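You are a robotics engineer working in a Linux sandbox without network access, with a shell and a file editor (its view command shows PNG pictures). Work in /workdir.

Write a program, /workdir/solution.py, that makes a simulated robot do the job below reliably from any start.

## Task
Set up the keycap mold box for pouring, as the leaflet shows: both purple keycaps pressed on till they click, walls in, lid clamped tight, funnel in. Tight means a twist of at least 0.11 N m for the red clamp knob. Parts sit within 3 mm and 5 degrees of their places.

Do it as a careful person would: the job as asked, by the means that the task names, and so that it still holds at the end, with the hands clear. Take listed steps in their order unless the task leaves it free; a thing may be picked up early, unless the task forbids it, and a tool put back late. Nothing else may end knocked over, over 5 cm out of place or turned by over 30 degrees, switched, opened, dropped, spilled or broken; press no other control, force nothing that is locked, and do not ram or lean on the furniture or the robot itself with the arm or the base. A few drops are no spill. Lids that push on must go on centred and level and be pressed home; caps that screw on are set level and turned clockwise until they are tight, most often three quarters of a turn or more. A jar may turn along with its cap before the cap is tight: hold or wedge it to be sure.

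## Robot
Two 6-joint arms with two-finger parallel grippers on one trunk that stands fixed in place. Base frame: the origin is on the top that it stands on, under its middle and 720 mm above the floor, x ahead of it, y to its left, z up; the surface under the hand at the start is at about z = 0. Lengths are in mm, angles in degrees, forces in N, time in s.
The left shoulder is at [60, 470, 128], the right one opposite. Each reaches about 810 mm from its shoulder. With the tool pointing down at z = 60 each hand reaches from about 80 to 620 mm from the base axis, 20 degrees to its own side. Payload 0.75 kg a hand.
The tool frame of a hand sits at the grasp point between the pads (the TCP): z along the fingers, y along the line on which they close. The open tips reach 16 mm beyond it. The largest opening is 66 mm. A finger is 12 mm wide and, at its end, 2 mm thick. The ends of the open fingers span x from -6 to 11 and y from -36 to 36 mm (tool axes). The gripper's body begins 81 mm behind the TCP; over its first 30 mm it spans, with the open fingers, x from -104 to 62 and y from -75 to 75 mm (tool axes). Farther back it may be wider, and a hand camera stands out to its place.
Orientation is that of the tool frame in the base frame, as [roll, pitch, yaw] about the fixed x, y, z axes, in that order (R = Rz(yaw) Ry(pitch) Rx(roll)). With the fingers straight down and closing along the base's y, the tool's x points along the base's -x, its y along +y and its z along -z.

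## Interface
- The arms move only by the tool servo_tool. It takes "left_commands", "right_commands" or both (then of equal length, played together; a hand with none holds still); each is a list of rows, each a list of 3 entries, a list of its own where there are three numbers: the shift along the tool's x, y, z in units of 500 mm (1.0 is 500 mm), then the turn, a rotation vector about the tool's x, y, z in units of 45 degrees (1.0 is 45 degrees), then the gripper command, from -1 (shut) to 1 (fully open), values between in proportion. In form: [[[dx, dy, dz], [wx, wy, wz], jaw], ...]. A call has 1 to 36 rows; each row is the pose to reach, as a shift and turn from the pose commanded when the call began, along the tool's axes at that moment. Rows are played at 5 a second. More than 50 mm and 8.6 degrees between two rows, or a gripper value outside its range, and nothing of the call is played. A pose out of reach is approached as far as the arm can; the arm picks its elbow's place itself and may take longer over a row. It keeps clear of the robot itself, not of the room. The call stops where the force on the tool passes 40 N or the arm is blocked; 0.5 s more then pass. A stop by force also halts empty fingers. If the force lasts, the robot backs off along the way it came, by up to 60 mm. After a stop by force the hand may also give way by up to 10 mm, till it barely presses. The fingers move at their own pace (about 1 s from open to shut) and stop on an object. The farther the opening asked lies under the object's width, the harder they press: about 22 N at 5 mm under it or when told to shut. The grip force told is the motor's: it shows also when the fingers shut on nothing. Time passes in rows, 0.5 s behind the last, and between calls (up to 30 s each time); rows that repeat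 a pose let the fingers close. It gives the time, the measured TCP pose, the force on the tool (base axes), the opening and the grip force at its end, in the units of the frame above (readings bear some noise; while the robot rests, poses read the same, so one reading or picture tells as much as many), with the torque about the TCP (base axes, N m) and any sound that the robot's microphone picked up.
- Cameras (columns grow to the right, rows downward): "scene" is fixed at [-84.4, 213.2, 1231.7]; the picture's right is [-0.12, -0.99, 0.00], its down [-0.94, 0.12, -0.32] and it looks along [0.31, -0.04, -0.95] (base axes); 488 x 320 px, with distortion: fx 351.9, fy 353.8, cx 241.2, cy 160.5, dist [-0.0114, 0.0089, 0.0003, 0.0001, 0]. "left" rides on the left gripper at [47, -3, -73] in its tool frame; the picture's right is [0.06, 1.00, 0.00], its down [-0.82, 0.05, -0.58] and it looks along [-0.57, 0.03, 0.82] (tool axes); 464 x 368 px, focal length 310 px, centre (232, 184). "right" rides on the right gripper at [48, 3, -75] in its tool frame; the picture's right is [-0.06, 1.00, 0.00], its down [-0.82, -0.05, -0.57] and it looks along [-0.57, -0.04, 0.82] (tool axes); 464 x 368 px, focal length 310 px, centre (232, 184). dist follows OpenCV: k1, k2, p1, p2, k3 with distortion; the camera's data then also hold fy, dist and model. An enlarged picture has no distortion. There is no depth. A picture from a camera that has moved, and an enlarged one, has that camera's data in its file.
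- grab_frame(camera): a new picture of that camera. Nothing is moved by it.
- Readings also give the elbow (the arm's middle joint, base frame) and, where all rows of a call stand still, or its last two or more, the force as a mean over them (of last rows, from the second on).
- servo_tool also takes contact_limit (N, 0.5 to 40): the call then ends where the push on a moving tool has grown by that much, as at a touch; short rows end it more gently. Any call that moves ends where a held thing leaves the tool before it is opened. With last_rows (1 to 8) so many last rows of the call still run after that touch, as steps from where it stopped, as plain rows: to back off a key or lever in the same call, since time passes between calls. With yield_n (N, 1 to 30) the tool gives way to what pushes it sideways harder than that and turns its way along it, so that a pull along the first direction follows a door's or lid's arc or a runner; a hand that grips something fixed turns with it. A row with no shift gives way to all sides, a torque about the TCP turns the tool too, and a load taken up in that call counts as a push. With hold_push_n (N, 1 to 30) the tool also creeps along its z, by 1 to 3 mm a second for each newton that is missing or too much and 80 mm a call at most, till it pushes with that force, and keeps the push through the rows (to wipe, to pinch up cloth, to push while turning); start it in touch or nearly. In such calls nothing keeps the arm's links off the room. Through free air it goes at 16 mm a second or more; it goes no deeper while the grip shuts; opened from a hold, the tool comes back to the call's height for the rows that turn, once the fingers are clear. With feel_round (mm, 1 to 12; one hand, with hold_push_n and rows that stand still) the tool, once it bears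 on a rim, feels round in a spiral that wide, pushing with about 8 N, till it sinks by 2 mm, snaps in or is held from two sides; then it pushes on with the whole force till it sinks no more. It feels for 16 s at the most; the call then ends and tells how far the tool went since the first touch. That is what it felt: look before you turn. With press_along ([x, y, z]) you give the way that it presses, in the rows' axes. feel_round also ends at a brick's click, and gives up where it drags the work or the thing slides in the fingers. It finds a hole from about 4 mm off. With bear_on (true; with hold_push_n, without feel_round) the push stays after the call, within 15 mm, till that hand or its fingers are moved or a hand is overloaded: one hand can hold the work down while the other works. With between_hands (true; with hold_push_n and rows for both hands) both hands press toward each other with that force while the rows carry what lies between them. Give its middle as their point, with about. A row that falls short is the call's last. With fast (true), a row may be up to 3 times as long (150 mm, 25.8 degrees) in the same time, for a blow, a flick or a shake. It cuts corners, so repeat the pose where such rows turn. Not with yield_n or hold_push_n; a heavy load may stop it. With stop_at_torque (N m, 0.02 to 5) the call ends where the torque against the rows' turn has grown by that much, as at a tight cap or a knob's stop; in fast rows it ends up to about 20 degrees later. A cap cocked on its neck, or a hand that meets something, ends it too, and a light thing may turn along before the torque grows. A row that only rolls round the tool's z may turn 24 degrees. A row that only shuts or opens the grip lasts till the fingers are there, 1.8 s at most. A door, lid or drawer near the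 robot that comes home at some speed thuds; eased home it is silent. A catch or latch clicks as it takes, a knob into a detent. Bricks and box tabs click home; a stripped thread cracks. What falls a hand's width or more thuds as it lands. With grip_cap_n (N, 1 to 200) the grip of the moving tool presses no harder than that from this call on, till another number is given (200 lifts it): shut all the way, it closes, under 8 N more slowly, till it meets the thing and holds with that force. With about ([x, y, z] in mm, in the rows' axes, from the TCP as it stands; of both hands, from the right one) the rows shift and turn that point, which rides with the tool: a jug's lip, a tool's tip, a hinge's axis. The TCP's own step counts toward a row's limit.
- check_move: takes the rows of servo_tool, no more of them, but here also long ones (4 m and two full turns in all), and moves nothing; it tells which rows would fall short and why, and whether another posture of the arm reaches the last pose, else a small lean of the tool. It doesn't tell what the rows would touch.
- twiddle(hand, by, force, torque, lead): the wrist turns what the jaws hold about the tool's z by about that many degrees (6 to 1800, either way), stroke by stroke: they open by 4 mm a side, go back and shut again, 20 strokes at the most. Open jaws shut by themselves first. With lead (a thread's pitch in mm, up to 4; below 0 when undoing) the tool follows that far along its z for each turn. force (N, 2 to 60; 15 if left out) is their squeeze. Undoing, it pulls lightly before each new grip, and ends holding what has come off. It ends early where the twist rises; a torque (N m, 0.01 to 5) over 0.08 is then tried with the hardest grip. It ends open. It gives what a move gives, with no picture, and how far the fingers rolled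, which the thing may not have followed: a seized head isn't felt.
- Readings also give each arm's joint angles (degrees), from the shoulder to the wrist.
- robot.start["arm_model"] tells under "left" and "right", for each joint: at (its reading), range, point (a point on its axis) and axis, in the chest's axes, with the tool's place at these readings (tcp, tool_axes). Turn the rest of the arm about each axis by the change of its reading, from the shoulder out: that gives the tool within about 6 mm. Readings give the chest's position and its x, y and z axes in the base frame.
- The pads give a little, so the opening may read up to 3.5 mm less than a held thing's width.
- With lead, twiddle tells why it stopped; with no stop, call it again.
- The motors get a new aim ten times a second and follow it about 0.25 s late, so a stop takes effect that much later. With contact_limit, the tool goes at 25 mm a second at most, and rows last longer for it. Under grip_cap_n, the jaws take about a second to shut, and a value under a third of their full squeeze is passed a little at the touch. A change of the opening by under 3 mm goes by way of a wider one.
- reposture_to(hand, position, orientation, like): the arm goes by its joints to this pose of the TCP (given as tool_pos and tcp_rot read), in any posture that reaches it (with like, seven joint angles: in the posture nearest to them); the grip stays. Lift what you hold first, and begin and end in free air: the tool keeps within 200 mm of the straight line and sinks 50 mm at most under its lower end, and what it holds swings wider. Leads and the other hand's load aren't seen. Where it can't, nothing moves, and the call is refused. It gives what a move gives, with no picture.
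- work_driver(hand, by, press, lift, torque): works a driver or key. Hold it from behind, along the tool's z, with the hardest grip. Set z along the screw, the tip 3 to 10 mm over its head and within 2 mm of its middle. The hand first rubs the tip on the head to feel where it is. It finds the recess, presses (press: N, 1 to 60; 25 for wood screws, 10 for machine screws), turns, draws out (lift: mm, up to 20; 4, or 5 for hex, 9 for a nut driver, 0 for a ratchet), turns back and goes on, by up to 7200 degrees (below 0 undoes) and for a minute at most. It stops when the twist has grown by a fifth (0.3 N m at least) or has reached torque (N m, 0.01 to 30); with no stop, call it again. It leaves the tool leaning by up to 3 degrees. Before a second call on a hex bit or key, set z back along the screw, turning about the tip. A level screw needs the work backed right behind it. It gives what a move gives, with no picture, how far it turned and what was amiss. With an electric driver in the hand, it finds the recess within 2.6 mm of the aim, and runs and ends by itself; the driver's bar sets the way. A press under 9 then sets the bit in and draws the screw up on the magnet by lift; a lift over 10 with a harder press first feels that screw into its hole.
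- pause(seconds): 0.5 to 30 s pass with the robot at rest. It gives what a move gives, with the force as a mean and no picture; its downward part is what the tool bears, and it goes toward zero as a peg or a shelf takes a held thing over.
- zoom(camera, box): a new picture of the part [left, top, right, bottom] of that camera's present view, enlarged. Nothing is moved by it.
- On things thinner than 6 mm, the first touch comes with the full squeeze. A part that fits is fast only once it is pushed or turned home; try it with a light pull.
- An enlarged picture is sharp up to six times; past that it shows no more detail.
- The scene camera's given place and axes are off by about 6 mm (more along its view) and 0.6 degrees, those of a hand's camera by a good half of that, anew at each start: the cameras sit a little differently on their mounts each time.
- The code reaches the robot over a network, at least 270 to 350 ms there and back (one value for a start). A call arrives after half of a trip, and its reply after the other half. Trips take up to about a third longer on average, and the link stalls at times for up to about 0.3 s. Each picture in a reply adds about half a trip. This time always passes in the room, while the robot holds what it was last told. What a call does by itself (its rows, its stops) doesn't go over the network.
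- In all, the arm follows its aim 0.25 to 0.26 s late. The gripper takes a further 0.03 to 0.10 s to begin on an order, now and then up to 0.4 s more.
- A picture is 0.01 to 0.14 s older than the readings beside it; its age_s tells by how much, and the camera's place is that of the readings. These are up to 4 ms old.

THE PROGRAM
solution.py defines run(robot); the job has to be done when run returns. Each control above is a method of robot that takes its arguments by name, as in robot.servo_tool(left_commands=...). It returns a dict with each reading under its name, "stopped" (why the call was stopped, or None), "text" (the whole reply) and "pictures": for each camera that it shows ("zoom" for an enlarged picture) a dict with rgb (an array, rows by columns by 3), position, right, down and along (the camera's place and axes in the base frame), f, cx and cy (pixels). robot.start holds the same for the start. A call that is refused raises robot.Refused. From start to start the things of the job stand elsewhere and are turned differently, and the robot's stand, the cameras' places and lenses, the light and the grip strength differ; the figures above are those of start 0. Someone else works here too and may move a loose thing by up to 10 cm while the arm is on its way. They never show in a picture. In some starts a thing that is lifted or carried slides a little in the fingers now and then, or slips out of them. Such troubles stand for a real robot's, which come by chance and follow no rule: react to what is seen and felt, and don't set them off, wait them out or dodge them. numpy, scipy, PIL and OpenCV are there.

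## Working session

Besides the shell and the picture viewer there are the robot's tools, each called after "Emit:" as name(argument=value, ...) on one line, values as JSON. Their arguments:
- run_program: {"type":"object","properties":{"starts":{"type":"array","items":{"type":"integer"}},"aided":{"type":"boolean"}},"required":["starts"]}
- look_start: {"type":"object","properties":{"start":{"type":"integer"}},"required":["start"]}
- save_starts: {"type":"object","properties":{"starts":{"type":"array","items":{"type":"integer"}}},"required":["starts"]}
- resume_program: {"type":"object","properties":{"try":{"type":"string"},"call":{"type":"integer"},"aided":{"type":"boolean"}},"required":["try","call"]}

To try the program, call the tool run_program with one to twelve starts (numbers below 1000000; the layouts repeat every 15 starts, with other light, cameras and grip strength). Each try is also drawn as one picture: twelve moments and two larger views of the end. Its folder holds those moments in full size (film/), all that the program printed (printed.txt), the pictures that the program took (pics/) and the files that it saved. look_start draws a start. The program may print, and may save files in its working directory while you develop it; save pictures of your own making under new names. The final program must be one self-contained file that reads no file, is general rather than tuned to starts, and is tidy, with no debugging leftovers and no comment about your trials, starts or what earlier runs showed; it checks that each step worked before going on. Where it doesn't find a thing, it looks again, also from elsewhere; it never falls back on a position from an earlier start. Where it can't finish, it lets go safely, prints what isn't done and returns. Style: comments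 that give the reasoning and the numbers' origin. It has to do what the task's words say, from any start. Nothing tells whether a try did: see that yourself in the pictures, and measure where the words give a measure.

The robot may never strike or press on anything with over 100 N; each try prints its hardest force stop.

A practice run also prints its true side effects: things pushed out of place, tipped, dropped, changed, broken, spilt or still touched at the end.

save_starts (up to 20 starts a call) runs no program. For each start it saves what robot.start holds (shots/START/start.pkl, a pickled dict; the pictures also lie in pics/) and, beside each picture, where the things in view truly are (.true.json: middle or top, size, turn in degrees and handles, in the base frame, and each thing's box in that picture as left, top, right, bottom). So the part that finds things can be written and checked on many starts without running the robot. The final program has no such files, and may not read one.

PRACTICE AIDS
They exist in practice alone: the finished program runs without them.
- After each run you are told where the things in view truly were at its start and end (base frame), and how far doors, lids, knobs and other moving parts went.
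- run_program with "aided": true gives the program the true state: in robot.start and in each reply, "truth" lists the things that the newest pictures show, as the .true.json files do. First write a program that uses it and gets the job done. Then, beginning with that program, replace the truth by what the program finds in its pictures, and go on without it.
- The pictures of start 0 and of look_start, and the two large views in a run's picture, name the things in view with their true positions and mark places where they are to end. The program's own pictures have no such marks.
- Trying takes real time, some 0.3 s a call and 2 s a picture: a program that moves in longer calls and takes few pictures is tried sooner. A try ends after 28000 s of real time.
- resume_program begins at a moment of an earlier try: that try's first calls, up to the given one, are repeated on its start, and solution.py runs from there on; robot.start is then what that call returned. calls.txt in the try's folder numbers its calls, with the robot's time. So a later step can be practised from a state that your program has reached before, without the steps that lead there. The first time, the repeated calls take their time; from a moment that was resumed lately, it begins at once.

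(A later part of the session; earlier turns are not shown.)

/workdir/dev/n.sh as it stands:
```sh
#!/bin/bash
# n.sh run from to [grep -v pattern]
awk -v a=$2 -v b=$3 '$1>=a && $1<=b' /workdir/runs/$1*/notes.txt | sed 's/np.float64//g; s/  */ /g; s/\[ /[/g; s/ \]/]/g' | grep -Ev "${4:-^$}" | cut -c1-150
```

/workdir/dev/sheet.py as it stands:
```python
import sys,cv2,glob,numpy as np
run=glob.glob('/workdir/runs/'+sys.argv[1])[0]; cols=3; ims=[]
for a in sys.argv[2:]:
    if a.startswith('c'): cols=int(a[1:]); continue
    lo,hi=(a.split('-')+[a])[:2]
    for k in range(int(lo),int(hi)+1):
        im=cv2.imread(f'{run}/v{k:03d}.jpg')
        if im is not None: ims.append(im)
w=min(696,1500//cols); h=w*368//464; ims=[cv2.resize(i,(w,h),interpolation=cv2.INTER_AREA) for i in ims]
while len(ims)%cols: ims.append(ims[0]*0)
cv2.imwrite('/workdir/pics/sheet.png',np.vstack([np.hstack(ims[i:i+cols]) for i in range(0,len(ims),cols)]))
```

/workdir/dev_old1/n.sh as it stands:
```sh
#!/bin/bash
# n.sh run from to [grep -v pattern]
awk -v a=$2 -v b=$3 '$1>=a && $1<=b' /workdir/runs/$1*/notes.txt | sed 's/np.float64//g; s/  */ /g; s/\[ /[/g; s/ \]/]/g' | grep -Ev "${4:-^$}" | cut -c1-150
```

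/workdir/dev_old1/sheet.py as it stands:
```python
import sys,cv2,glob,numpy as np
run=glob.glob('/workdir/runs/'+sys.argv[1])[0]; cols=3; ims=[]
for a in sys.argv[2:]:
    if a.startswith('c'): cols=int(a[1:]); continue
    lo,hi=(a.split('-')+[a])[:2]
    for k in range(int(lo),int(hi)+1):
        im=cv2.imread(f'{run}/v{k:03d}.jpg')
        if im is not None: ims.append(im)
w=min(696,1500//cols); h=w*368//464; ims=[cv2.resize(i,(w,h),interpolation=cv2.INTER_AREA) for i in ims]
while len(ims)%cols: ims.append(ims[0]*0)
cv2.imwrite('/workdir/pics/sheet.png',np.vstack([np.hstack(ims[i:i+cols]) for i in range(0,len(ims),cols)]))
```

```bash
cd /workdir; dev/n.sh 017_start12 40 52; echo; dev/n.sh 017_start1 70 100 | head -24; echo; dev/n.sh 017_start5 40 349 " free \[| level|leaning|^[0-9]+ free|TRUE rel|^[0-9]+ v[0-9]+ (located|held)" | head -120
```

```text
40 view 0.85 1303 [-1.02 0.4 0.16 -0.18 0.64 -0.16]
40 calibrated left 215 True 40 6 1.14 [0.01 -0.69 0.39 1.19 0.22 -2.68] [189.99 23.88 7.75] 1.88
40 ===== keycap
43 free 0.9 347 [-0.11 0.15 2.63 0.55 0.05 -0.22] tilt 2.76 z 9.85
43 level 7.0 0.88 [0.04 0.02 -0.17 -2.18 0.41 -0.18] z 7.05
43 leaning 0.85 [-0. 0.05 0.43 1. 0.29 -0.33] tilt 3.18
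43 v001 keycap [0.88]
45 free 0.92 352 [1.16 -1.29 1.7 -0.59 -0.85 0.18] tilt 1.93 z 9.87
45 level 7.0 0.92 [-0.77 0.8 -1.08 -0.52 1.07 0.55] z 7.09
45 leaning 0.92 [-0.43 0.47 -0.65 -0.01 -0.11 0.25] tilt 1.29
45 v002 keycap [0.92, (0.65)]
48 free 0.83 335 [-0.36 0.18 1.53 2.54 -3.91 0.95] tilt 1.78 z 8.95
48 level 7.0 0.85 [0. -0.19 -0.36 2.28 -2.15 1.04] z 7.06
48 leaning 0.86 [-0.02 -0.14 0.03 3.01 -4.12 1.13] tilt 2.11
48 v003 keycap [0.85]
51 free 0.94 339 [-0.34 -0.25 1.66 0.25 -0.42 0.31] tilt 1.19 z 10.29
51 level 7.0 0.92 [0.3 0.21 -1.52 -0.33 0.61 0.36] z 7.11
51 leaning 0.92 [0.29 0.2 -1.29 -0.13 0.15 0.34] tilt 0.51
51 v004 keycap [0.92, (0.75)]

73 in hand 0.9 281 [0.29 0.06 0.08 -0.04 -0.12 0.06] opening 16.6
73 v010 held 0.90
73 TRUE rel [16.12 0.25 34.] yaw -181.0 tilt 0 base [243.0, 150.0, 40.0] 82.0 0 est rel [16.07 0. 34.31]
73 located 0.75 667 [0.07 0.27 0.06 -0.08 -0.07 -0.01] free 0.74 0.17 
73 v011 located 0.75
73 lined up [0.81 7.9]
74 HEARD snap
74 down -3 0.0 2.57 [0.78 -0.44] [-0.8, -0.3, 13.2]
74 TRUE rel [15.13 0.11 26.] yaw -181.0 tilt 0 base [243.0, 150.0, 40.0] 82.0 0 est rel [15.06 -0.8 25.94]
80 located 0.83 1134 [0.67 -0.12 -0.3 -0.3 -0.01 -0.05] free 0.83 0.2 
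80 v012 located 0.83
80 in place 0.97 345 [0.11 0.54 -4.28 0.59 -0.51 -0.04]
80 v013 after
80 ===== keycap
83 free 0.9 345 [-0.06 0.15 -4.1 -0.03 -0.13 0.11] tilt 2.24 z -5.78
83 level 0 0.86 [-0.03 0.02 1.61 1.62 1.36 -0.17] z -0.08
83 level 7.0 0.74 [0.16 -0.13 8.55 1.63 1.35 -0.61] z 6.86
83 v014 keycap [0.86]
85 free 0.63 228 [-0.57 0.11 -0.44 2.86 3. -2.69] tilt 122.45 z 13.56
85 level 0 0.6 [1.4 -2.52 -2.85 -6.36 7.13 -6.42] z 11.15
85 level 7.0 0.56 [-3.43 2.16 4.13 -6.45 7.05 -4.96] z 18.13
85 leaning 0.61 [-4.11 5.61 5.2 10.83 1.94 0.82] tilt 117.05
85 v015 keycap [0.6]
85 TROUBLE no grasp takes the keycap to its place

40 view 0.86 1165 [-0.31 0.54 -0.17 0.45 0.37 -0.1]
40 calibrated left 215 True 46 6 1.19 [-0. -0.59 -0.11 -2.64 -0.96 0.95] [154.61 173.93 6.62] 6.32
40 ===== keycap
42 v001 keycap [0.89, (0.78)]
42 TROUBLE no grasp takes the keycap to its place
44 v002 keycap [0.94, (0.76)]
46 v003 keycap [(0.83), 0.91]
48 v004 keycap [0.97, (0.76)]
48 TROUBLE no grasp takes the keycap to its place
50 v005 keycap [0.94, (0.72)]
52 v006 keycap [(0.92), 0.92]
54 v007 keycap [0.96, (0.73)]
54 TROUBLE no grasp takes the keycap to its place
56 v008 keycap [0.94, (0.71)]
58 v009 keycap [(0.92), 0.93]
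60 v010 keycap [0.68, (0.74)]
64 v011 close 0.56
64 pick keycap left 3.7 lean 15.17 tilt 12.08 height 8.9 [-1.57 -1.07 10.9 11.6 -3.39 0.68]
64 TRUE [178.0, 450.0, 11.0] 83.0 28 est-true [4.94 0.24 7.32]
64 TROUBLE the keycap isn't where it was
68 v012 keycap [0.95, (0.75)]
72 v013 close 0.92
72 pick keycap left 8.2 lean 30.36 tilt 28.35 height 2.33 [0.38 0.48 2.05 -3.44 0.6 -0.1]
72 TRUE [178.0, 450.0, 11.0] 83.0 28 est-true [5.67 3.83 2.15]
77 at [0.08 0. 0.17 -0.04 0.04 0.34]
78 grip 15.3 32.9 [-0.42 -0.3 -0.14 -0.17 -0.12 -0.16]
81 in hand 0.89 228 [-0.2 0.08 0.08 -0.15 -0.04 0.11] opening 15.3
83 in hand 0.9 228 [-0.2 0.02 0.13 -0.08 0.1 0.12] opening 15.3
83 located 0.86 692 [-0.14 -0.5 0.42 -0.13 -0.1 -0.1] free 0.87 0.2 
89 in hand 0.91 229 [-0.06 0.08 -0.03 -0.09 -0.16 -0.14] opening 15.3
89 located 0.84 591 [0.15 -0. -0.59 0. -0.23 0.04] free 0.83 0.16 
89 lined up [0.75 8.31]
90 HEARD snap
90 down -3 0.0 2.92 [0.33 -0.14] [-1.4, -2.2, 15.1]
96 located 0.85 1187 [-0.1 -0.07 0.31 -0.13 0.23 -0.04] free 0.82 0.18 
96 in place 0.92 319 [-0.05 0.07 -1.12 0.37 -0.39 0.09]
96 v020 after
96 ===== keycap
98 v021 keycap [0.78]
102 v022 close 0.91
102 pick keycap left 5.8 lean 24.05 tilt 0.05 height 0.5 [0.24 0.24 0.43 -0.05 0.04 -1.42]
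102 TRUE [183.0, 504.0, 8.0] 135.0 0 est-true [4.9 4.47 -0.12]
107 at [-0.01 0.5 1.29 0.01 -0.03 0.1]
108 grip 16.0 32.8 [-0.31 0.2 0.98 -0.07 0.17 0.06]
111 in hand 0.7 237 [0.46 0.12 -0.8 -0.06 0.48 0.18] opening 16.0
111 slid? 0.86 244 [1.02 0.1 -2.1 -0.02 0.23 0.27]
113 in hand 0.92 242 [-0.09 0.02 0.09 0.02 -0.1 0.19] opening 16.0
113 located 0.88 1292 [0.55 0.42 -0.44 0.56 0.12 0.04] free 0.88 0.15 
119 in hand 0.95 242 [-0.02 0.03 0.06 0.04 -0.09 0.15] opening 16.0
119 located 0.84 903 [-0. -0.1 0.03 -0.07 -0.04 -0.02] free 0.84 0.12 
119 lined up [1. 7.52]
125 in hand 0.92 242 [-0.02 0.02 0.08 0.03 -0.08 0.16] opening 16.0
125 located 0.83 897 [0.11 0.27 0.22 0.08 -0.03 0.02] free 0.81 0.13 
125 lined up [0.2 7.53]
126 down -3 0.0 7.38 [0.89 4.35] [0.1, 7.4, 25.3]
127 down -6 0.0 10.17 [0.91 4.13] [-1.4, 11.5, 31.5]
128 STOP stopped in row 3 (left hand): the force on the tool passed its limit at 42 N (the readings are from after the stop); the commanded pose is no
128 TROUBLE the left arm was stopped on its way (stopped in row 3 (left hand): the force on the tool passed its limit at 42 N (the readings are from a
133 in hand 0.91 244 [-0.12 -0.06 0.11 0.05 -0.16 0.1] opening 16.0
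133 located 0.9 832 [-0.83 -0.82 0.13 -0.45 -0.1 -0.19] free 0.88 0.18 
139 in hand 0.82 243 [-0.24 -0.04 0.1 -0.03 -0.21 0.45] opening 16.0
139 slid? 0.87 272 [-0.71 -0.05 1.03 -0.08 -1. 0.86]
139 located 0.82 982 [-0.02 0.02 -0.32 -0.19 0.16 -0.] free 0.8 0.13 
139 lined up [1.11 8.57]
145 in hand 0.81 244 [-0.22 -0.05 0.11 -0.04 -0.21 0.3] opening 16.0
145 slid? 0.84 266 [-0.83 -0.12 1.33 -0.06 -0.72 0.58]
145 located 0.83 970 [0.09 0.2 0.08 -0.1 -0.01 -0.01] free 0.83 0.13 
145 lined up [0.15 7.34]
146 down -3 0.0 5.91 [0.3 3.03] [-5.2, 8.8, 21.4]
147 down -6 0.0 8.8 [0.58 2.94] [-5.9, 15.2, 30.4]
148 STOP stopped in row 3 (left hand): the force on the tool passed its limit at 47 N (the readings are from after the stop); the commanded pose is no
148 TROUBLE the left arm was stopped on its way (stopped in row 3 (left hand): the force on the tool passed its limit at 47 N (the readings are from a
153 in hand 0.63 232 [0.99 0.41 0.08 -0.09 -0.01 1.15] opening 14.7
153 slid? 0.78 262 [0.82 0.56 0.88 -0.29 -5.51 2.25]
153 located 0.9 1214 [0.72 -0.61 -0.07 0.77 0.01 0.24] free 0.9 0.15 
159 in hand 0.79 227 [0.1 0.1 0.15 -0.12 0.04 0.48] opening 14.7
159 slid? 0.8 228 [-2.14 0.3 5.67 -0.01 18.15 0.96]
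159 located 0.83 928 [0.19 -0.19 -0. -0.17 -0.14 0.01] free 0.83 0.13 
159 lined up [0.79 8.17]
160 down -3 0.0 9.09 [0.69 6.24] [-2.0, 8.0, 27.2]
161 down -6 0.0 11.88 [0.31 5.99] [-1.6, 9.5, 30.4]
162 down -9 0.0 14.57 [0.64 5.66] [-2.2, 14.4, 36.5]
163 STOP stopped in row 3 (left hand): the force on the tool passed its limit at 44 N (the readings are from after the stop); the commanded pose is no
163 TROUBLE the left arm was stopped on its way (stopped in row 3 (left hand): the force on the tool passed its limit at 44 N (the readings are from a
165 STOP stopped in row 5 (left hand): the held thing left the tool; the commanded pose is now the measured one
165 TROUBLE the left arm was stopped on its way (stopped in row 5 (left hand): the held thing left the tool; the commanded pose is now the measured on
166 HEARD thud, thud
182 v040 where lost
184 v041 no keycap
184 TROUBLE the keycap isn't where it was
197 v042 sweep
199 v043 sweep
201 v044 sweep
203 v045 sweep
205 v046 sweep
208 v047 sweep
211 v048 sweep
214 v049 sweep
217 v050 sweep
219 v051 sweep
221 v052 sweep
224 v053 sweep
228 v054 sweep
230 v055 sweep
233 v056 sweep
235 v057 sweep
238 v058 sweep
241 v059 sweep
241 TROUBLE no keycap is to be seen
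254 v060 sweep
256 v061 sweep
258 v062 sweep
260 v063 sweep
262 v064 sweep
265 v065 sweep
268 v066 sweep
271 v067 sweep
274 v068 sweep
276 v069 sweep
278 v070 sweep
```

```bash
cd /workdir; dev/n.sh 017_start5 111 166 "in hand|slid|located|v0" | grep -i "true" | cut -c1-140; python3 dev/sheet.py 017_start5 1 11 13 22 28 29 c3; cp pics/sheet.png pics/a.png; python3 dev/sheet.py 017_start12 1-3 c3; cp pics/sheet.png pics/b.png;  python3 dev/sheet.py 017_start1 15-17 c3; python3 -c "
import cv2,numpy as np
cv2.imwrite('pics/sheet.png',np.vstack([cv2.imread('pics/'+n+'.png') for n in ('a','b','sheet')]))"
```

```text
111 TRUE rel [-335.6 -4.75 65.] yaw 232.0 tilt 1 base [142.0, 171.0, 37.0] -98.0 6 est rel [336.18 0.04 66.52]
113 TRUE rel [19.09 0.66 93.] yaw 180.0 tilt 7 base [142.0, 171.0, 37.0] -98.0 6 est rel [-19.7 -6.94 93.02]
119 TRUE rel [14.28 -1.02 33.] yaw 181.0 tilt 6 base [142.0, 171.0, 37.0] -98.0 6 est rel [-15.03 0.98 33.94]
125 TRUE rel [15.13 0.11 33.] yaw 181.0 tilt 7 base [142.0, 171.0, 37.0] -98.0 6 est rel [-14.84 -0.22 34.1]
126 TRUE rel [14. 0.96 30.] yaw 180.0 tilt 7 base [142.0, 171.0, 37.0] -98.0 6 est rel [-14.53 -0.66 30.72]
127 TRUE rel [14.99 1.1 30.] yaw 180.0 tilt 7 base [142.0, 171.0, 37.0] -98.0 6 est rel [-14.86 -0.77 30.5]
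133 TRUE rel [14.85 2.09 90.] yaw 1.0 tilt 5 base [142.0, 171.0, 37.0] -98.0 6 est rel [-14.83 -6.49 90.42]
139 TRUE rel [15.27 -0.88 34.] yaw 0.0 tilt 5 base [142.0, 171.0, 37.0] -98.0 6 est rel [-15.02 1. 34.69]
145 TRUE rel [14.99 1.1 33.] yaw 1.0 tilt 5 base [142.0, 171.0, 37.0] -98.0 6 est rel [-14.62 -0.12 33.81]
146 TRUE rel [14. 0.96 29.] yaw 1.0 tilt 6 base [142.0, 170.0, 37.0] -98.0 6 est rel [-15.13 0.08 29.4]
147 TRUE rel [14. 0.96 29.] yaw 1.0 tilt 6 base [142.0, 170.0, 37.0] -98.0 6 est rel [-15.34 -0.01 29.31]
153 TRUE rel [14. 0.96 87.] yaw 178.0 tilt 7 base [142.0, 170.0, 37.0] -98.0 6 est rel [-14.59 -5. 90.48]
159 TRUE rel [14.99 1.1 30.] yaw 180.0 tilt 10 base [142.0, 170.0, 37.0] -98.0 6 est rel [-14.51 0.3 34.56]
160 TRUE rel [14.99 1.1 29.] yaw 179.0 tilt 10 base [143.0, 170.0, 37.0] -98.0 6 est rel [-14.39 0.19 32.61]
161 TRUE rel [14.99 1.1 28.] yaw 179.0 tilt 9 base [143.0, 169.0, 37.0] -98.0 5 est rel [-14.77 -0.15 32.36]
162 TRUE rel [14.99 1.1 28.] yaw 179.0 tilt 9 base [143.0, 169.0, 37.0] -98.0 5 est rel [-15.26 -0.36 32.04]
```

View /workdir/pics/sheet.png

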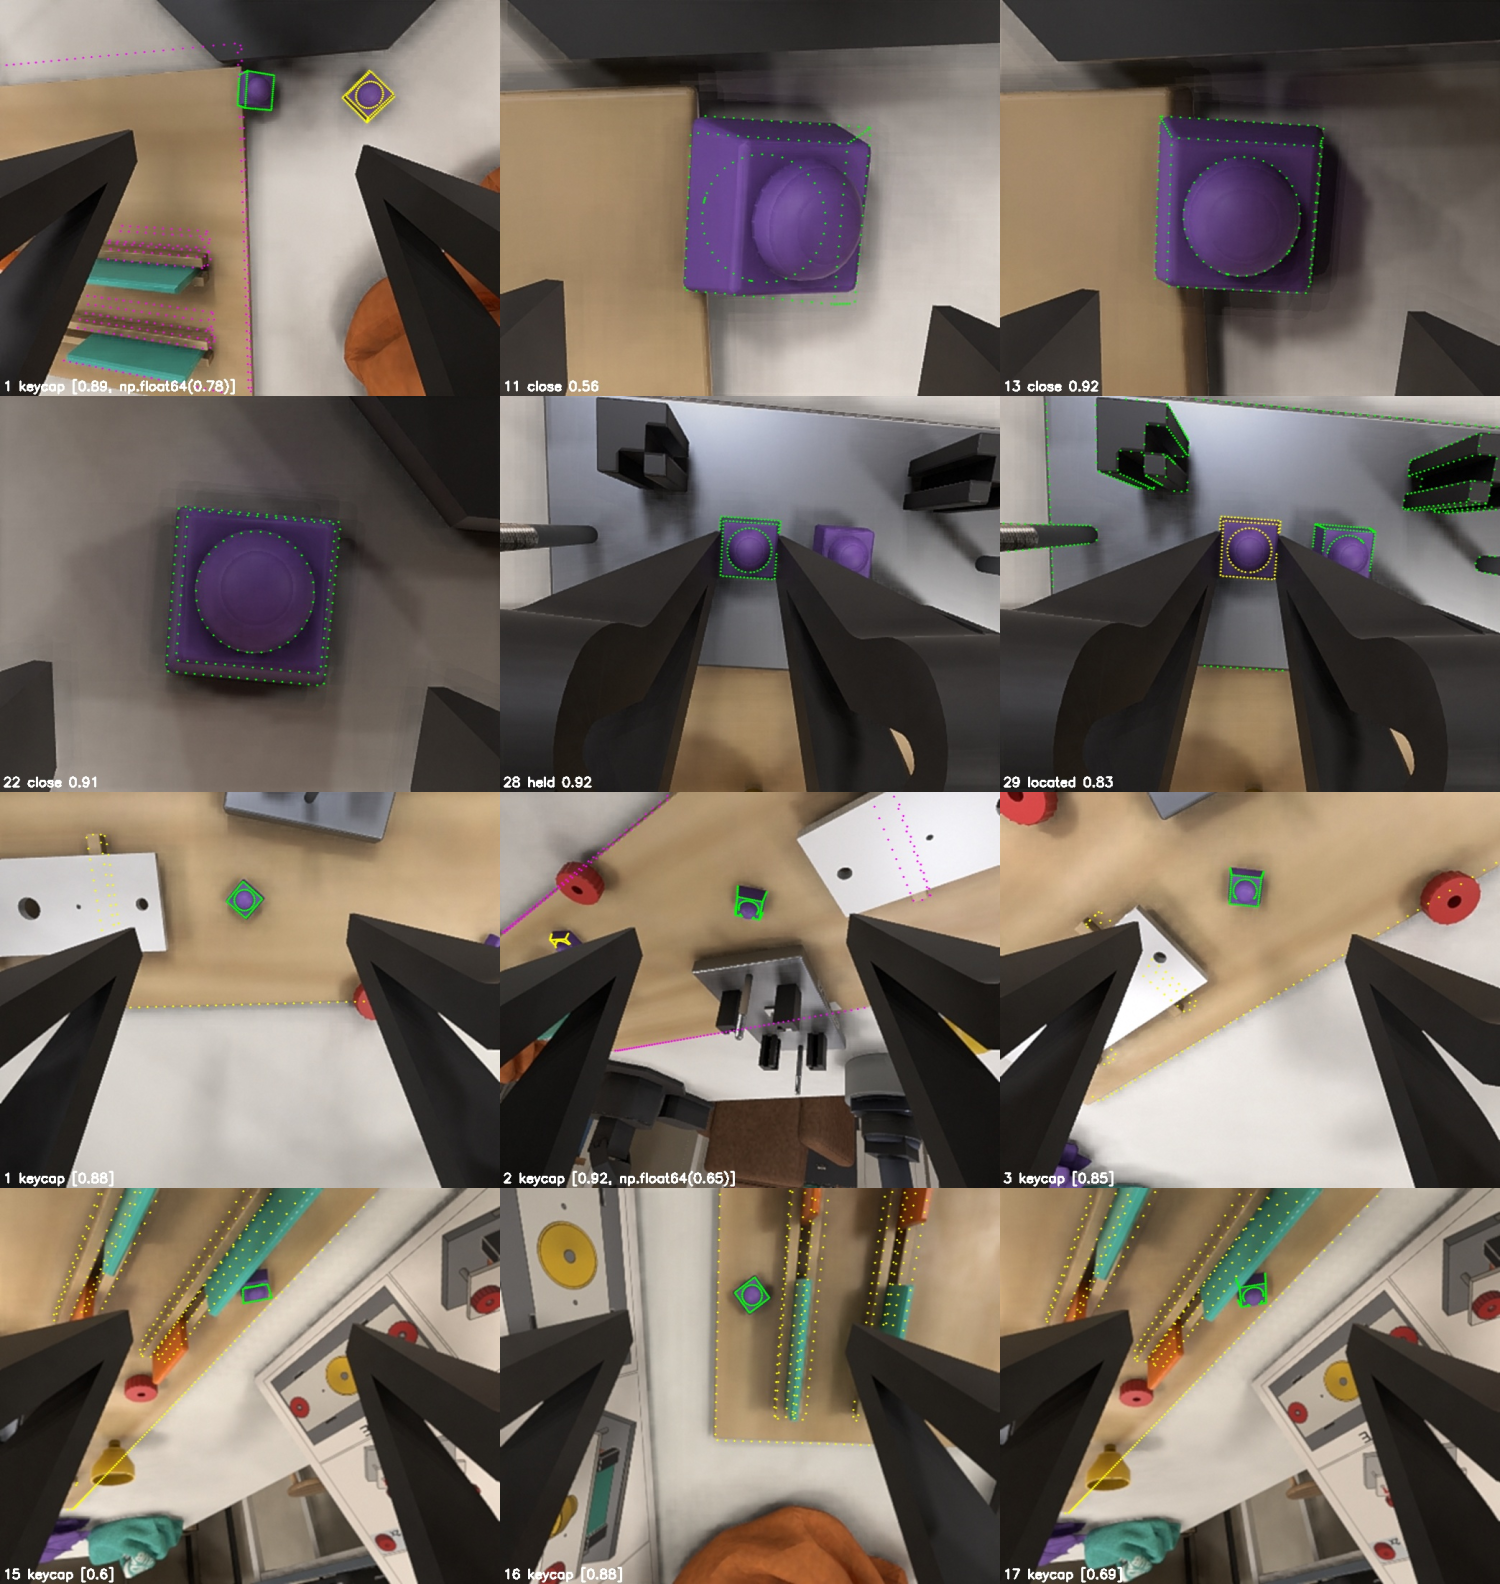

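```bash
cd /workdir; for k in 0 1 2 3 5 7 10 11; do grep -E "=====|  down |HEARD|in place" runs/017_start$k/notes.txt | sed 's/  */ /g; s/\[ /[/g; s/ \]/]/g' | awk -v k=$k '{ if ($2=="=====") printf "\n%s %s: ",k,$3; else if ($2=="HEARD") printf "<%s> ",$3; else if ($2=="in") printf "{%s} ",$8; else {gsub(/\]/,"",$NF); printf "%s%s>%.1f/%.0fN ",$3,($4+0>0?"o":""),$5,$NF} }' | sed 's/\.0>/>/g' | cut -c1-210; done
```

```text
0 keycap: -3>4.0/9N <snap> -6>6.1/15N {-1.45} 
0 keycap: -3>3.1/10N <snap> -6>5.2/12N {-1.42} 
0 long: 31>-0.1/5N 29>-0.0/4N 27>-0.6/4N 25>-0.9/3N 23>-1.4/4N -5>3.3/13N {0.} 
0 long: 31>-0.4/3N 29>0.1/4N 27>0.3/4N 25>0.1/4N 23>-0.3/3N -5>5.1/15N {0.34} 
0 short: 31>1.1/4N 29>1.4/2N 27>1.1/4N 25>1.4/3N 23>0.8/4N -5>4.5/14N {-0.61} 
0 short: 31>-0.6/3N 29>-0.0/4N 27>1.1/3N 25>0.2/2N 23>0.7/4N -5>3.9/10N {0.16} 
0 lid: 

1 keycap: <snap> -3>2.6/13N {-4.28} 
1 keycap: <snap> -3>2.3/14N {-0.63} 
1 long: 31>-0.5/4N 29>-0.5/4N 27>0.5/4N 25>-1.1/3N 23>-0.0/4N -5>5.4/22N {0.47} 
1 long: 31>0.5/4N 29>0.1/4N 27>-0.2/4N 25>-0.6/4N 23>0.4/5N -5>5.4/18N {0.83} 
1 short: 31>0.2/4N 29>-0.2/4N 27>0.2/5N 25>0.7/4N 23>0.9/4N -5>3.6/15N {-0.57} 
1 short: 31>0.5/4N 29>1.2/4N 27>0.9/4N 25>0.8/4N 23>0.6/6N -5>4.1/15N {-0.25} 
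1 lid: 16>-0.3/4N 14>-0.4/4N 12>-0.4/4N 10>-0.0/4N 8>-0.3/3N -5>5.0/17N {0.77} 
1 knob: 10>0.8/3N 1>5.0/19N {1.77} {2.63} {0.68} {-1.28} {-1.22} {2.03} {5.99} {5.44} {-7.14} 
1 knob: 

2 keycap: -3>2.6/10N <snap> -6>4.7/17N {-0.74} 
2 keycap: -3>2.4/6N <snap> -6>4.4/12N {-0.83} 
2 long: 31>-0.0/4N 29>-1.1/3N 27>-0.0/4N 25>-0.5/4N 23>-0.1/4N -5>4.5/16N {0.36} 
2 long: 31>-0.4/3N 29>-0.2/4N 27>-0.1/3N 25>-0.1/3N 23>0.2/3N -5>4.5/15N {0.4} 
2 short: 31>0.5/4N 29>0.4/4N 27>0.4/4N 25>0.6/4N 23>-0.1/5N -5>4.2/15N {-0.2} 
2 short: 31>-1.3/2N 29>0.1/4N 27>0.1/4N 25>0.2/4N 23>0.5/4N -5>5.0/15N {0.3} 
2 lid: 16>-0.6/4N 14>-0.4/3N 12>-0.6/3N 10>-0.5/3N 8>-0.4/3N -5>5.6/20N {0.36} 
2 knob: 10>0.1/3N 1>1.2/4N {2.38} {3.02} {0.81} {-0.88} {-3.15} {-3.58} {-3.19} {-3.45} 
2 knob: 10>10.5/20N 10.0o>10.2/20N 

3 keycap: -3>1.6/8N -6>4.5/12N <snap> -9>6.9/15N {-0.98} 
3 keycap: -3>2.1/8N <snap> -6>4.3/14N {-0.34} 
3 long: 31>1.2/3N 29>2.1/5N 27>1.8/4N 25>1.4/3N 23>1.5/4N -5>4.8/8N {0.4} 
3 long: 31>1.4/5N 29>0.4/3N 27>0.6/3N 25>0.3/3N 23>1.2/4N -5>3.6/8N {0.08} 
3 short: 31>0.0/2N 29>1.3/2N 27>1.2/3N 25>1.7/3N 23>0.5/4N -5>3.6/8N {0.51} 
3 short: 31>1.0/1N 29>2.5/1N 29.0o>8.5/-2N 31>3.8/0N 31.0o>6.3/-2N 31>5.2/2N 31.0o>5.9/-2N 31>0.5/11N 29>2.4/11N 29.0o>-1.3/2N 27>-0.7/4N 25>-0.0/4N 23>0.5/4N -5>3.7/8N {1.01} 
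3 lid: 16>0.0/3N 14>-0.1/4N 12>0.6/2N 10>0.7/3N 8>0.6/3N -5>5.7/14N {-0.24} 
3 knob: 10>-0.4/4N 1>1.3/6N {4.57} {3.4} {1.36} {-0.39} {-1.53} {-0.71} 
3 knob: 10>-0.1/4N 1>1.8/10N {4.68} {4.72} {2.2} {-0.07} {-0.31} {-1.6} 
3 funnel: 9>0.1/4N 7>0.1/4N 5>0.4/3N 3>-0.4/4N -5>3.8/14N {-1.71} 

5 keycap: <snap> -3>2.9/15N {-1.12} 
5 keycap: -3>7.4/25N -6>10.2/32N -3>5.9/21N -6>8.8/30N -3>9.1/27N -6>11.9/30N -9>14.6/36N <thud,> 

7 keycap: -3>2.0/8N <snap> -6>3.9/15N {-1.26} 
7 keycap: -3>1.7/10N <snap> -6>4.0/13N {-0.97} 
7 long: 31>0.8/4N 29>0.1/5N 27>-0.5/3N 25>0.6/4N 23>0.7/4N -5>3.9/14N {-0.25} 
7 long: 31>0.1/4N 29>0.2/4N 27>0.1/5N 25>0.0/4N 23>-0.3/3N -5>4.3/16N {-0.3} 
7 short: 31>0.7/4N 29>0.9/3N 27>1.4/3N 25>0.7/3N 23>1.1/3N -5>4.3/13N {0.89} 
7 short: 31>-0.0/6N 29>1.9/11N 27>3.9/14N 27.0o>3.9/8N 31>0.5/3N 29>2.3/10N 29.0o>-4.0/-1N 27>-2.0/1N 25>-0.1/4N 23>0.8/4N -5>3.4/13N {0.5} 
7 lid: 16>-0.3/3N 14>-0.2/3N 12>-0.8/6N 10>0.7/5N 8>-0.2/5N -5>12.1/16N -5.0o>12.3/16N 16>1.6/5N 14>0.8/4N 12>0.0/4N 10>-0.4/2N 8>-0.8/3N -5>4.3/11N {-0.42} 
7 knob: 10>1.3/4N 1>6.3/10N {3.74} {2.79} {1.07} {2.68} {1.29} 10>4.4/10N 10.0o>-1.8/1N 1>6.3/15N {2.06} {3.04} {4.36} {3.54} {5.92} 

10 keycap: -3>2.5/9N <snap> -6>4.5/15N {-0.63} 
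10 keycap: -3>3.6/10N <snap> -6>5.5/16N {-0.61} 
10 long: 31>1.0/4N 29>0.5/4N 27>0.7/4N 25>0.8/5N 23>0.8/3N -5>4.6/13N {0.28} 
10 long: 31>0.6/5N 29>0.8/3N 27>1.0/4N 25>0.4/4N 23>0.3/4N -5>4.5/13N {-0.34} 
10 short: 31>0.6/5N 29>1.4/5N 27>1.2/4N 25>0.1/4N 23>-0.4/5N -5>3.6/13N {-0.04} 
10 short: 31>-1.5/1N 29>-0.6/2N 27>-0.3/3N 25>0.3/4N 23>1.0/4N -5>3.0/9N {0.2} 
10 lid: 16>3.1/11N 16.0o>3.1/7N 16>0.1/3N 14>0.9/3N 12>1.1/2N 10>0.9/2N 8>0.9/3N -5>5.3/14N {-0.74} 
10 knob: 10>0.1/3N 1>6.0/14N {1.74} {2.55} {4.39} {2.76} {4.85} 10>1.0/5N 1>8.6/17N 1.0o>3.5/11N {3.98} {4.41} {3.73} {3.14} {1.86} {1.21} {0.28} {-0.15} {-0.35} {-0.79} {-1.75} 
10 knob: 10>-0.4/5N 1>5.5/13N {4.36} {3.72} {1.55} {-0.88} {-1.92} {-1.49} {-2.16} 
10 funnel: 9>0.5/4N 7>0.7/4N 5>0.7/4N 3>0.3/3N -5>3.5/13N {-4.95} 

11 keycap: -3>1.3/12N <snap> -6>3.6/20N {-1.01} 
11 keycap: <snap> -3>2.2/17N {-1.15} 
11 long: 31>0.2/5N 29>0.0/3N 27>-0.6/4N 25>-0.8/5N 23>-0.5/5N -5>3.8/26N {0.12} 
11 long: 31>0.1/4N 29>0.8/4N 27>1.3/4N 25>1.5/5N 23>0.7/3N -5>3.9/14N {-0.25} 
11 short: 31>0.6/5N 29>0.4/6N 27>-0.3/4N 25>-0.2/4N 23>1.2/4N -5>3.9/26N {0.04} 
11 short: 31>0.7/4N 29>2.2/10N 27>4.1/13N 27.0o>-3.5/-1N 25>-1.5/2N 23>0.3/3N -5>3.2/13N {0.11} 
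11 lid: 
```

```bash
cd /workdir; dev/n.sh 017_start10 345 425 " free \[| level|leaning|^[0-9]+ free|^[0-9]+ v[0-9]+ (located|held)" | head -60; dev/n.sh 017_start10 850 900 | head -30
```

```text
346 in hand 0.91 194 [-0.09 0.01 0.15 0.03 0.02 -0.] opening 24.1
346 TRUE rel [-75.03 -2.24 74.] yaw -161.0 tilt 2 base [159.0, 0.0, 38.0] -4.0 3 est rel [68.13 0.7 74.16]
346 located 0.89 751 [-0.18 -0.18 -0.04 -0.28 0.09 -0.17] free 0.89 0.16 
346 lined up [1.07 13.41]
352 in hand 0.9 194 [-0.09 0.01 0.16 0.04 0.01 -0.01] opening 23.8
352 TRUE rel [-75.1 -1.24 74.] yaw -161.0 tilt 2 base [159.0, 0.0, 38.0] -4.0 3 est rel [68.62 -0.03 73.76]
352 located 0.85 750 [-0.05 -0.08 0.11 -0.19 0.02 -0.13] free 0.84 0.17 
352 lined up [0.65 12.94]
353 down 10.0 0 0.11 [0.45 10.14] [0.1, 1.1, 3.1]
354 down 1.0 0 6.0 [2.09 7.11] [-0.1, 1.5, 14.4]
354 TRUE rel [-75.24 0.75 68.] yaw -162.0 tilt 3 base [158.0, 0.0, 38.0] -4.0 4 est rel [69.31 -1.59 67.81]
360 located 0.88 1167 [-0.19 0.21 0.2 0.51 -0.02 0.26] free 0.89 0.15 
360 in place 0.12 263 [0.09 -0.2 1.74 0.03 0.03 -0.]
360 v084 after
363 located 0.8 950 [-2.38 2.6 0.48 -0.24 0.2 1.12] free 0.95 0.31 [-5.51 2.86 -0.44 -0.22 0.36 1.15]
363 in place 0.0 210 [-0.07 0.03 2.55 -0.02 -0.06 0.]
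363 v086 after
365 located 0.91 735 [0.87 -1.15 -0.23 -0.36 -0.6 0.24] free 0.91 0.3 
365 in place 0.02 272 [-0.16 0.12 4.39 -0.02 -0.04 0.]
365 v088 after
365 TROUBLE the knob doesn't get into its place
368 located 0.83 945 [3.79 -2.03 1.68 0.63 -0.05 -1.39] free 0.93 0.3 [4.62 -2. 1.08 0.83 0.46 -1.39]
368 in place 0.0 166 [0.01 -0.05 2.76 0.05 0.01 0.]
368 v090 after
370 located 0.98 441 [-0.29 0.46 -0.93 0.11 -0.36 0.3] free 0.97 0.37 
370 in place 0.05 272 [0.04 0.08 4.85 -0.01 -0.01 -0.]
370 v092 after
383 v093 where lost
386 v094 knob [0.99]
390 v095 close 0.96
390 pick knob left 1.6 lean 11.95 tilt 0.05 height -0.05 [0.75 0.04 -0.07 0.05 -0.01 -7.36]
390 TRUE [70.0, 69.0, 7.0] -52.0 0 est-true [2.45 -0.55 -0.33]
395 at [0.35 -0.35 -0.48 0.04 0.09 0.12]
396 grip 24.2 33.0 [0.74 -0.45 -0.49 0.09 -0.05 -0.17]
399 in hand 0.85 216 [-0.55 0.05 0.14 0.18 -0.22 0.15] opening 24.2
399 slid? 0.87 218 [-0.66 0.07 0.06 0.12 -1.25 0.13]
399 TRUE rel [-94.52 61.56 64.] yaw -47.0 tilt 0 base [159.0, 0.0, 38.0] -4.0 3 est rel [97.39 -65.01 67.35]
401 in hand 0.81 220 [-0.28 0.16 -0.05 -0.03 -0.35 -0.03] opening 24.2
401 slid? 0.9 218 [-0.38 0.04 -0.67 -0.02 -3.31 -0.04]
401 TRUE rel [-68.04 -1.75 88.] yaw -98.0 tilt 3 base [159.0, 0.0, 38.0] -4.0 3 est rel [67.99 -1.35 90.78]
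401 located 0.71 740 [-2.95 2.17 -1.25 -0.84 0.49 1.08] free 0.91 0.17 [-4.49 2.03 -0.61 -0.96 -0.04 0.85]
407 in hand 0.81 218 [-0.31 0.11 -0.04 -0. -0.34 -0.01] opening 24.2
407 slid? 0.91 218 [-0.5 0.08 -0.41 0.1 -2.81 0.12]
407 TRUE rel [-72.1 -1.03 73.] yaw -97.0 tilt 3 base [159.0, 0.0, 38.0] -4.0 3 est rel [67.5 -0.02 76.54]
407 located 0.83 618 [0.24 -0.12 0.65 0.04 -0.53 -0.12] free 0.82 0.19 
407 lined up [0.85 15.82]
408 down 10.0 0 1.01 [0.5 11.03] [0.5, -1.1, 5.3]
409 down 1.0 0 8.63 [1.15 9.6] [1.0, -0.9, 16.8]
409 TRUE rel [-71.04 -1.96 67.] yaw -96.0 tilt 5 base [158.0, 0.0, 38.0] -4.0 3 est rel [67.39 0.9 70.3]
410 down 1.0 2 3.51 [0.97 4.45] [0.3, 1.8, 10.8]
410 TRUE rel [-70.11 -0.89 62.] yaw -95.0 tilt 4 base [158.0, 0.0, 38.0] -4.0 4 est rel [67.09 0.27 65.15]
416 located 0.93 991 [-1.58 0.13 -0.55 0.19 0.89 0.26] free 0.94 0.17 
416 in place 1.0 222 [-0.86 -0.48 3.98 -0.21 0.32 -0.]
416 v102 after
418 located 0.89 1144 [0.17 -0.24 0.62 0.12 0.11 0.11] free 0.89 0.15 
418 in place 0.78 263 [-0.84 -0.41 4.41 0.13 -0.57 -0.]
418 v104 after
423 knob left 65 115 4.41
853 knob right -160 160 1.55
858 stroke 319.0 0.05 24.2
858 TRUE rel [66.91 -0.54 65.] yaw -111.0 tilt 2 base [157.0, -6.0, 38.0] -9.0 2 est rel [-75.36 4.39 57.56]
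866 stroke 318.63 0.19 24.3
866 TRUE rel [66.1 -0.53 65.] yaw -72.0 tilt 2 base [158.0, -5.0, 38.0] -10.0 2 est rel [-75.65 4.04 56.06]
871 TROUBLE the fingers didn't close on the knob as they should
876 located 0.26 1324 [-2.07 -1.89 1.74 -1.34 -0.08 -0.15] free 0.81 0.15 [-17.76 -4.97 0.8 -0.65 -0.3 -3.45]
876 v136 located 0.81
876 in place 0.95 228 [-0.09 0.9 -0.88 -0.47 0.46 -0.]
876 v137 after
888 mold sought 0.89 [0.83 -2.48 -11.16 -1.5 -0.04 1.06]
890 located 0.87 737 [-0.8 1.78 10.86 0.66 0.32 -1.16] free 0.88 0.35 
890 v138 located 0.87
890 TROUBLE the knob wasn't where it had been
892 located 0.77 1341 [0.07 0.2 0.31 0.61 -0.55 0.09] free 0.83 0.14 
892 v139 located 0.77
892 in place 0.91 223 [-0. 0.87 -1.92 -0.6 -0.2 -0.]
892 v140 after
897 knob right -160 160 -1.92
```

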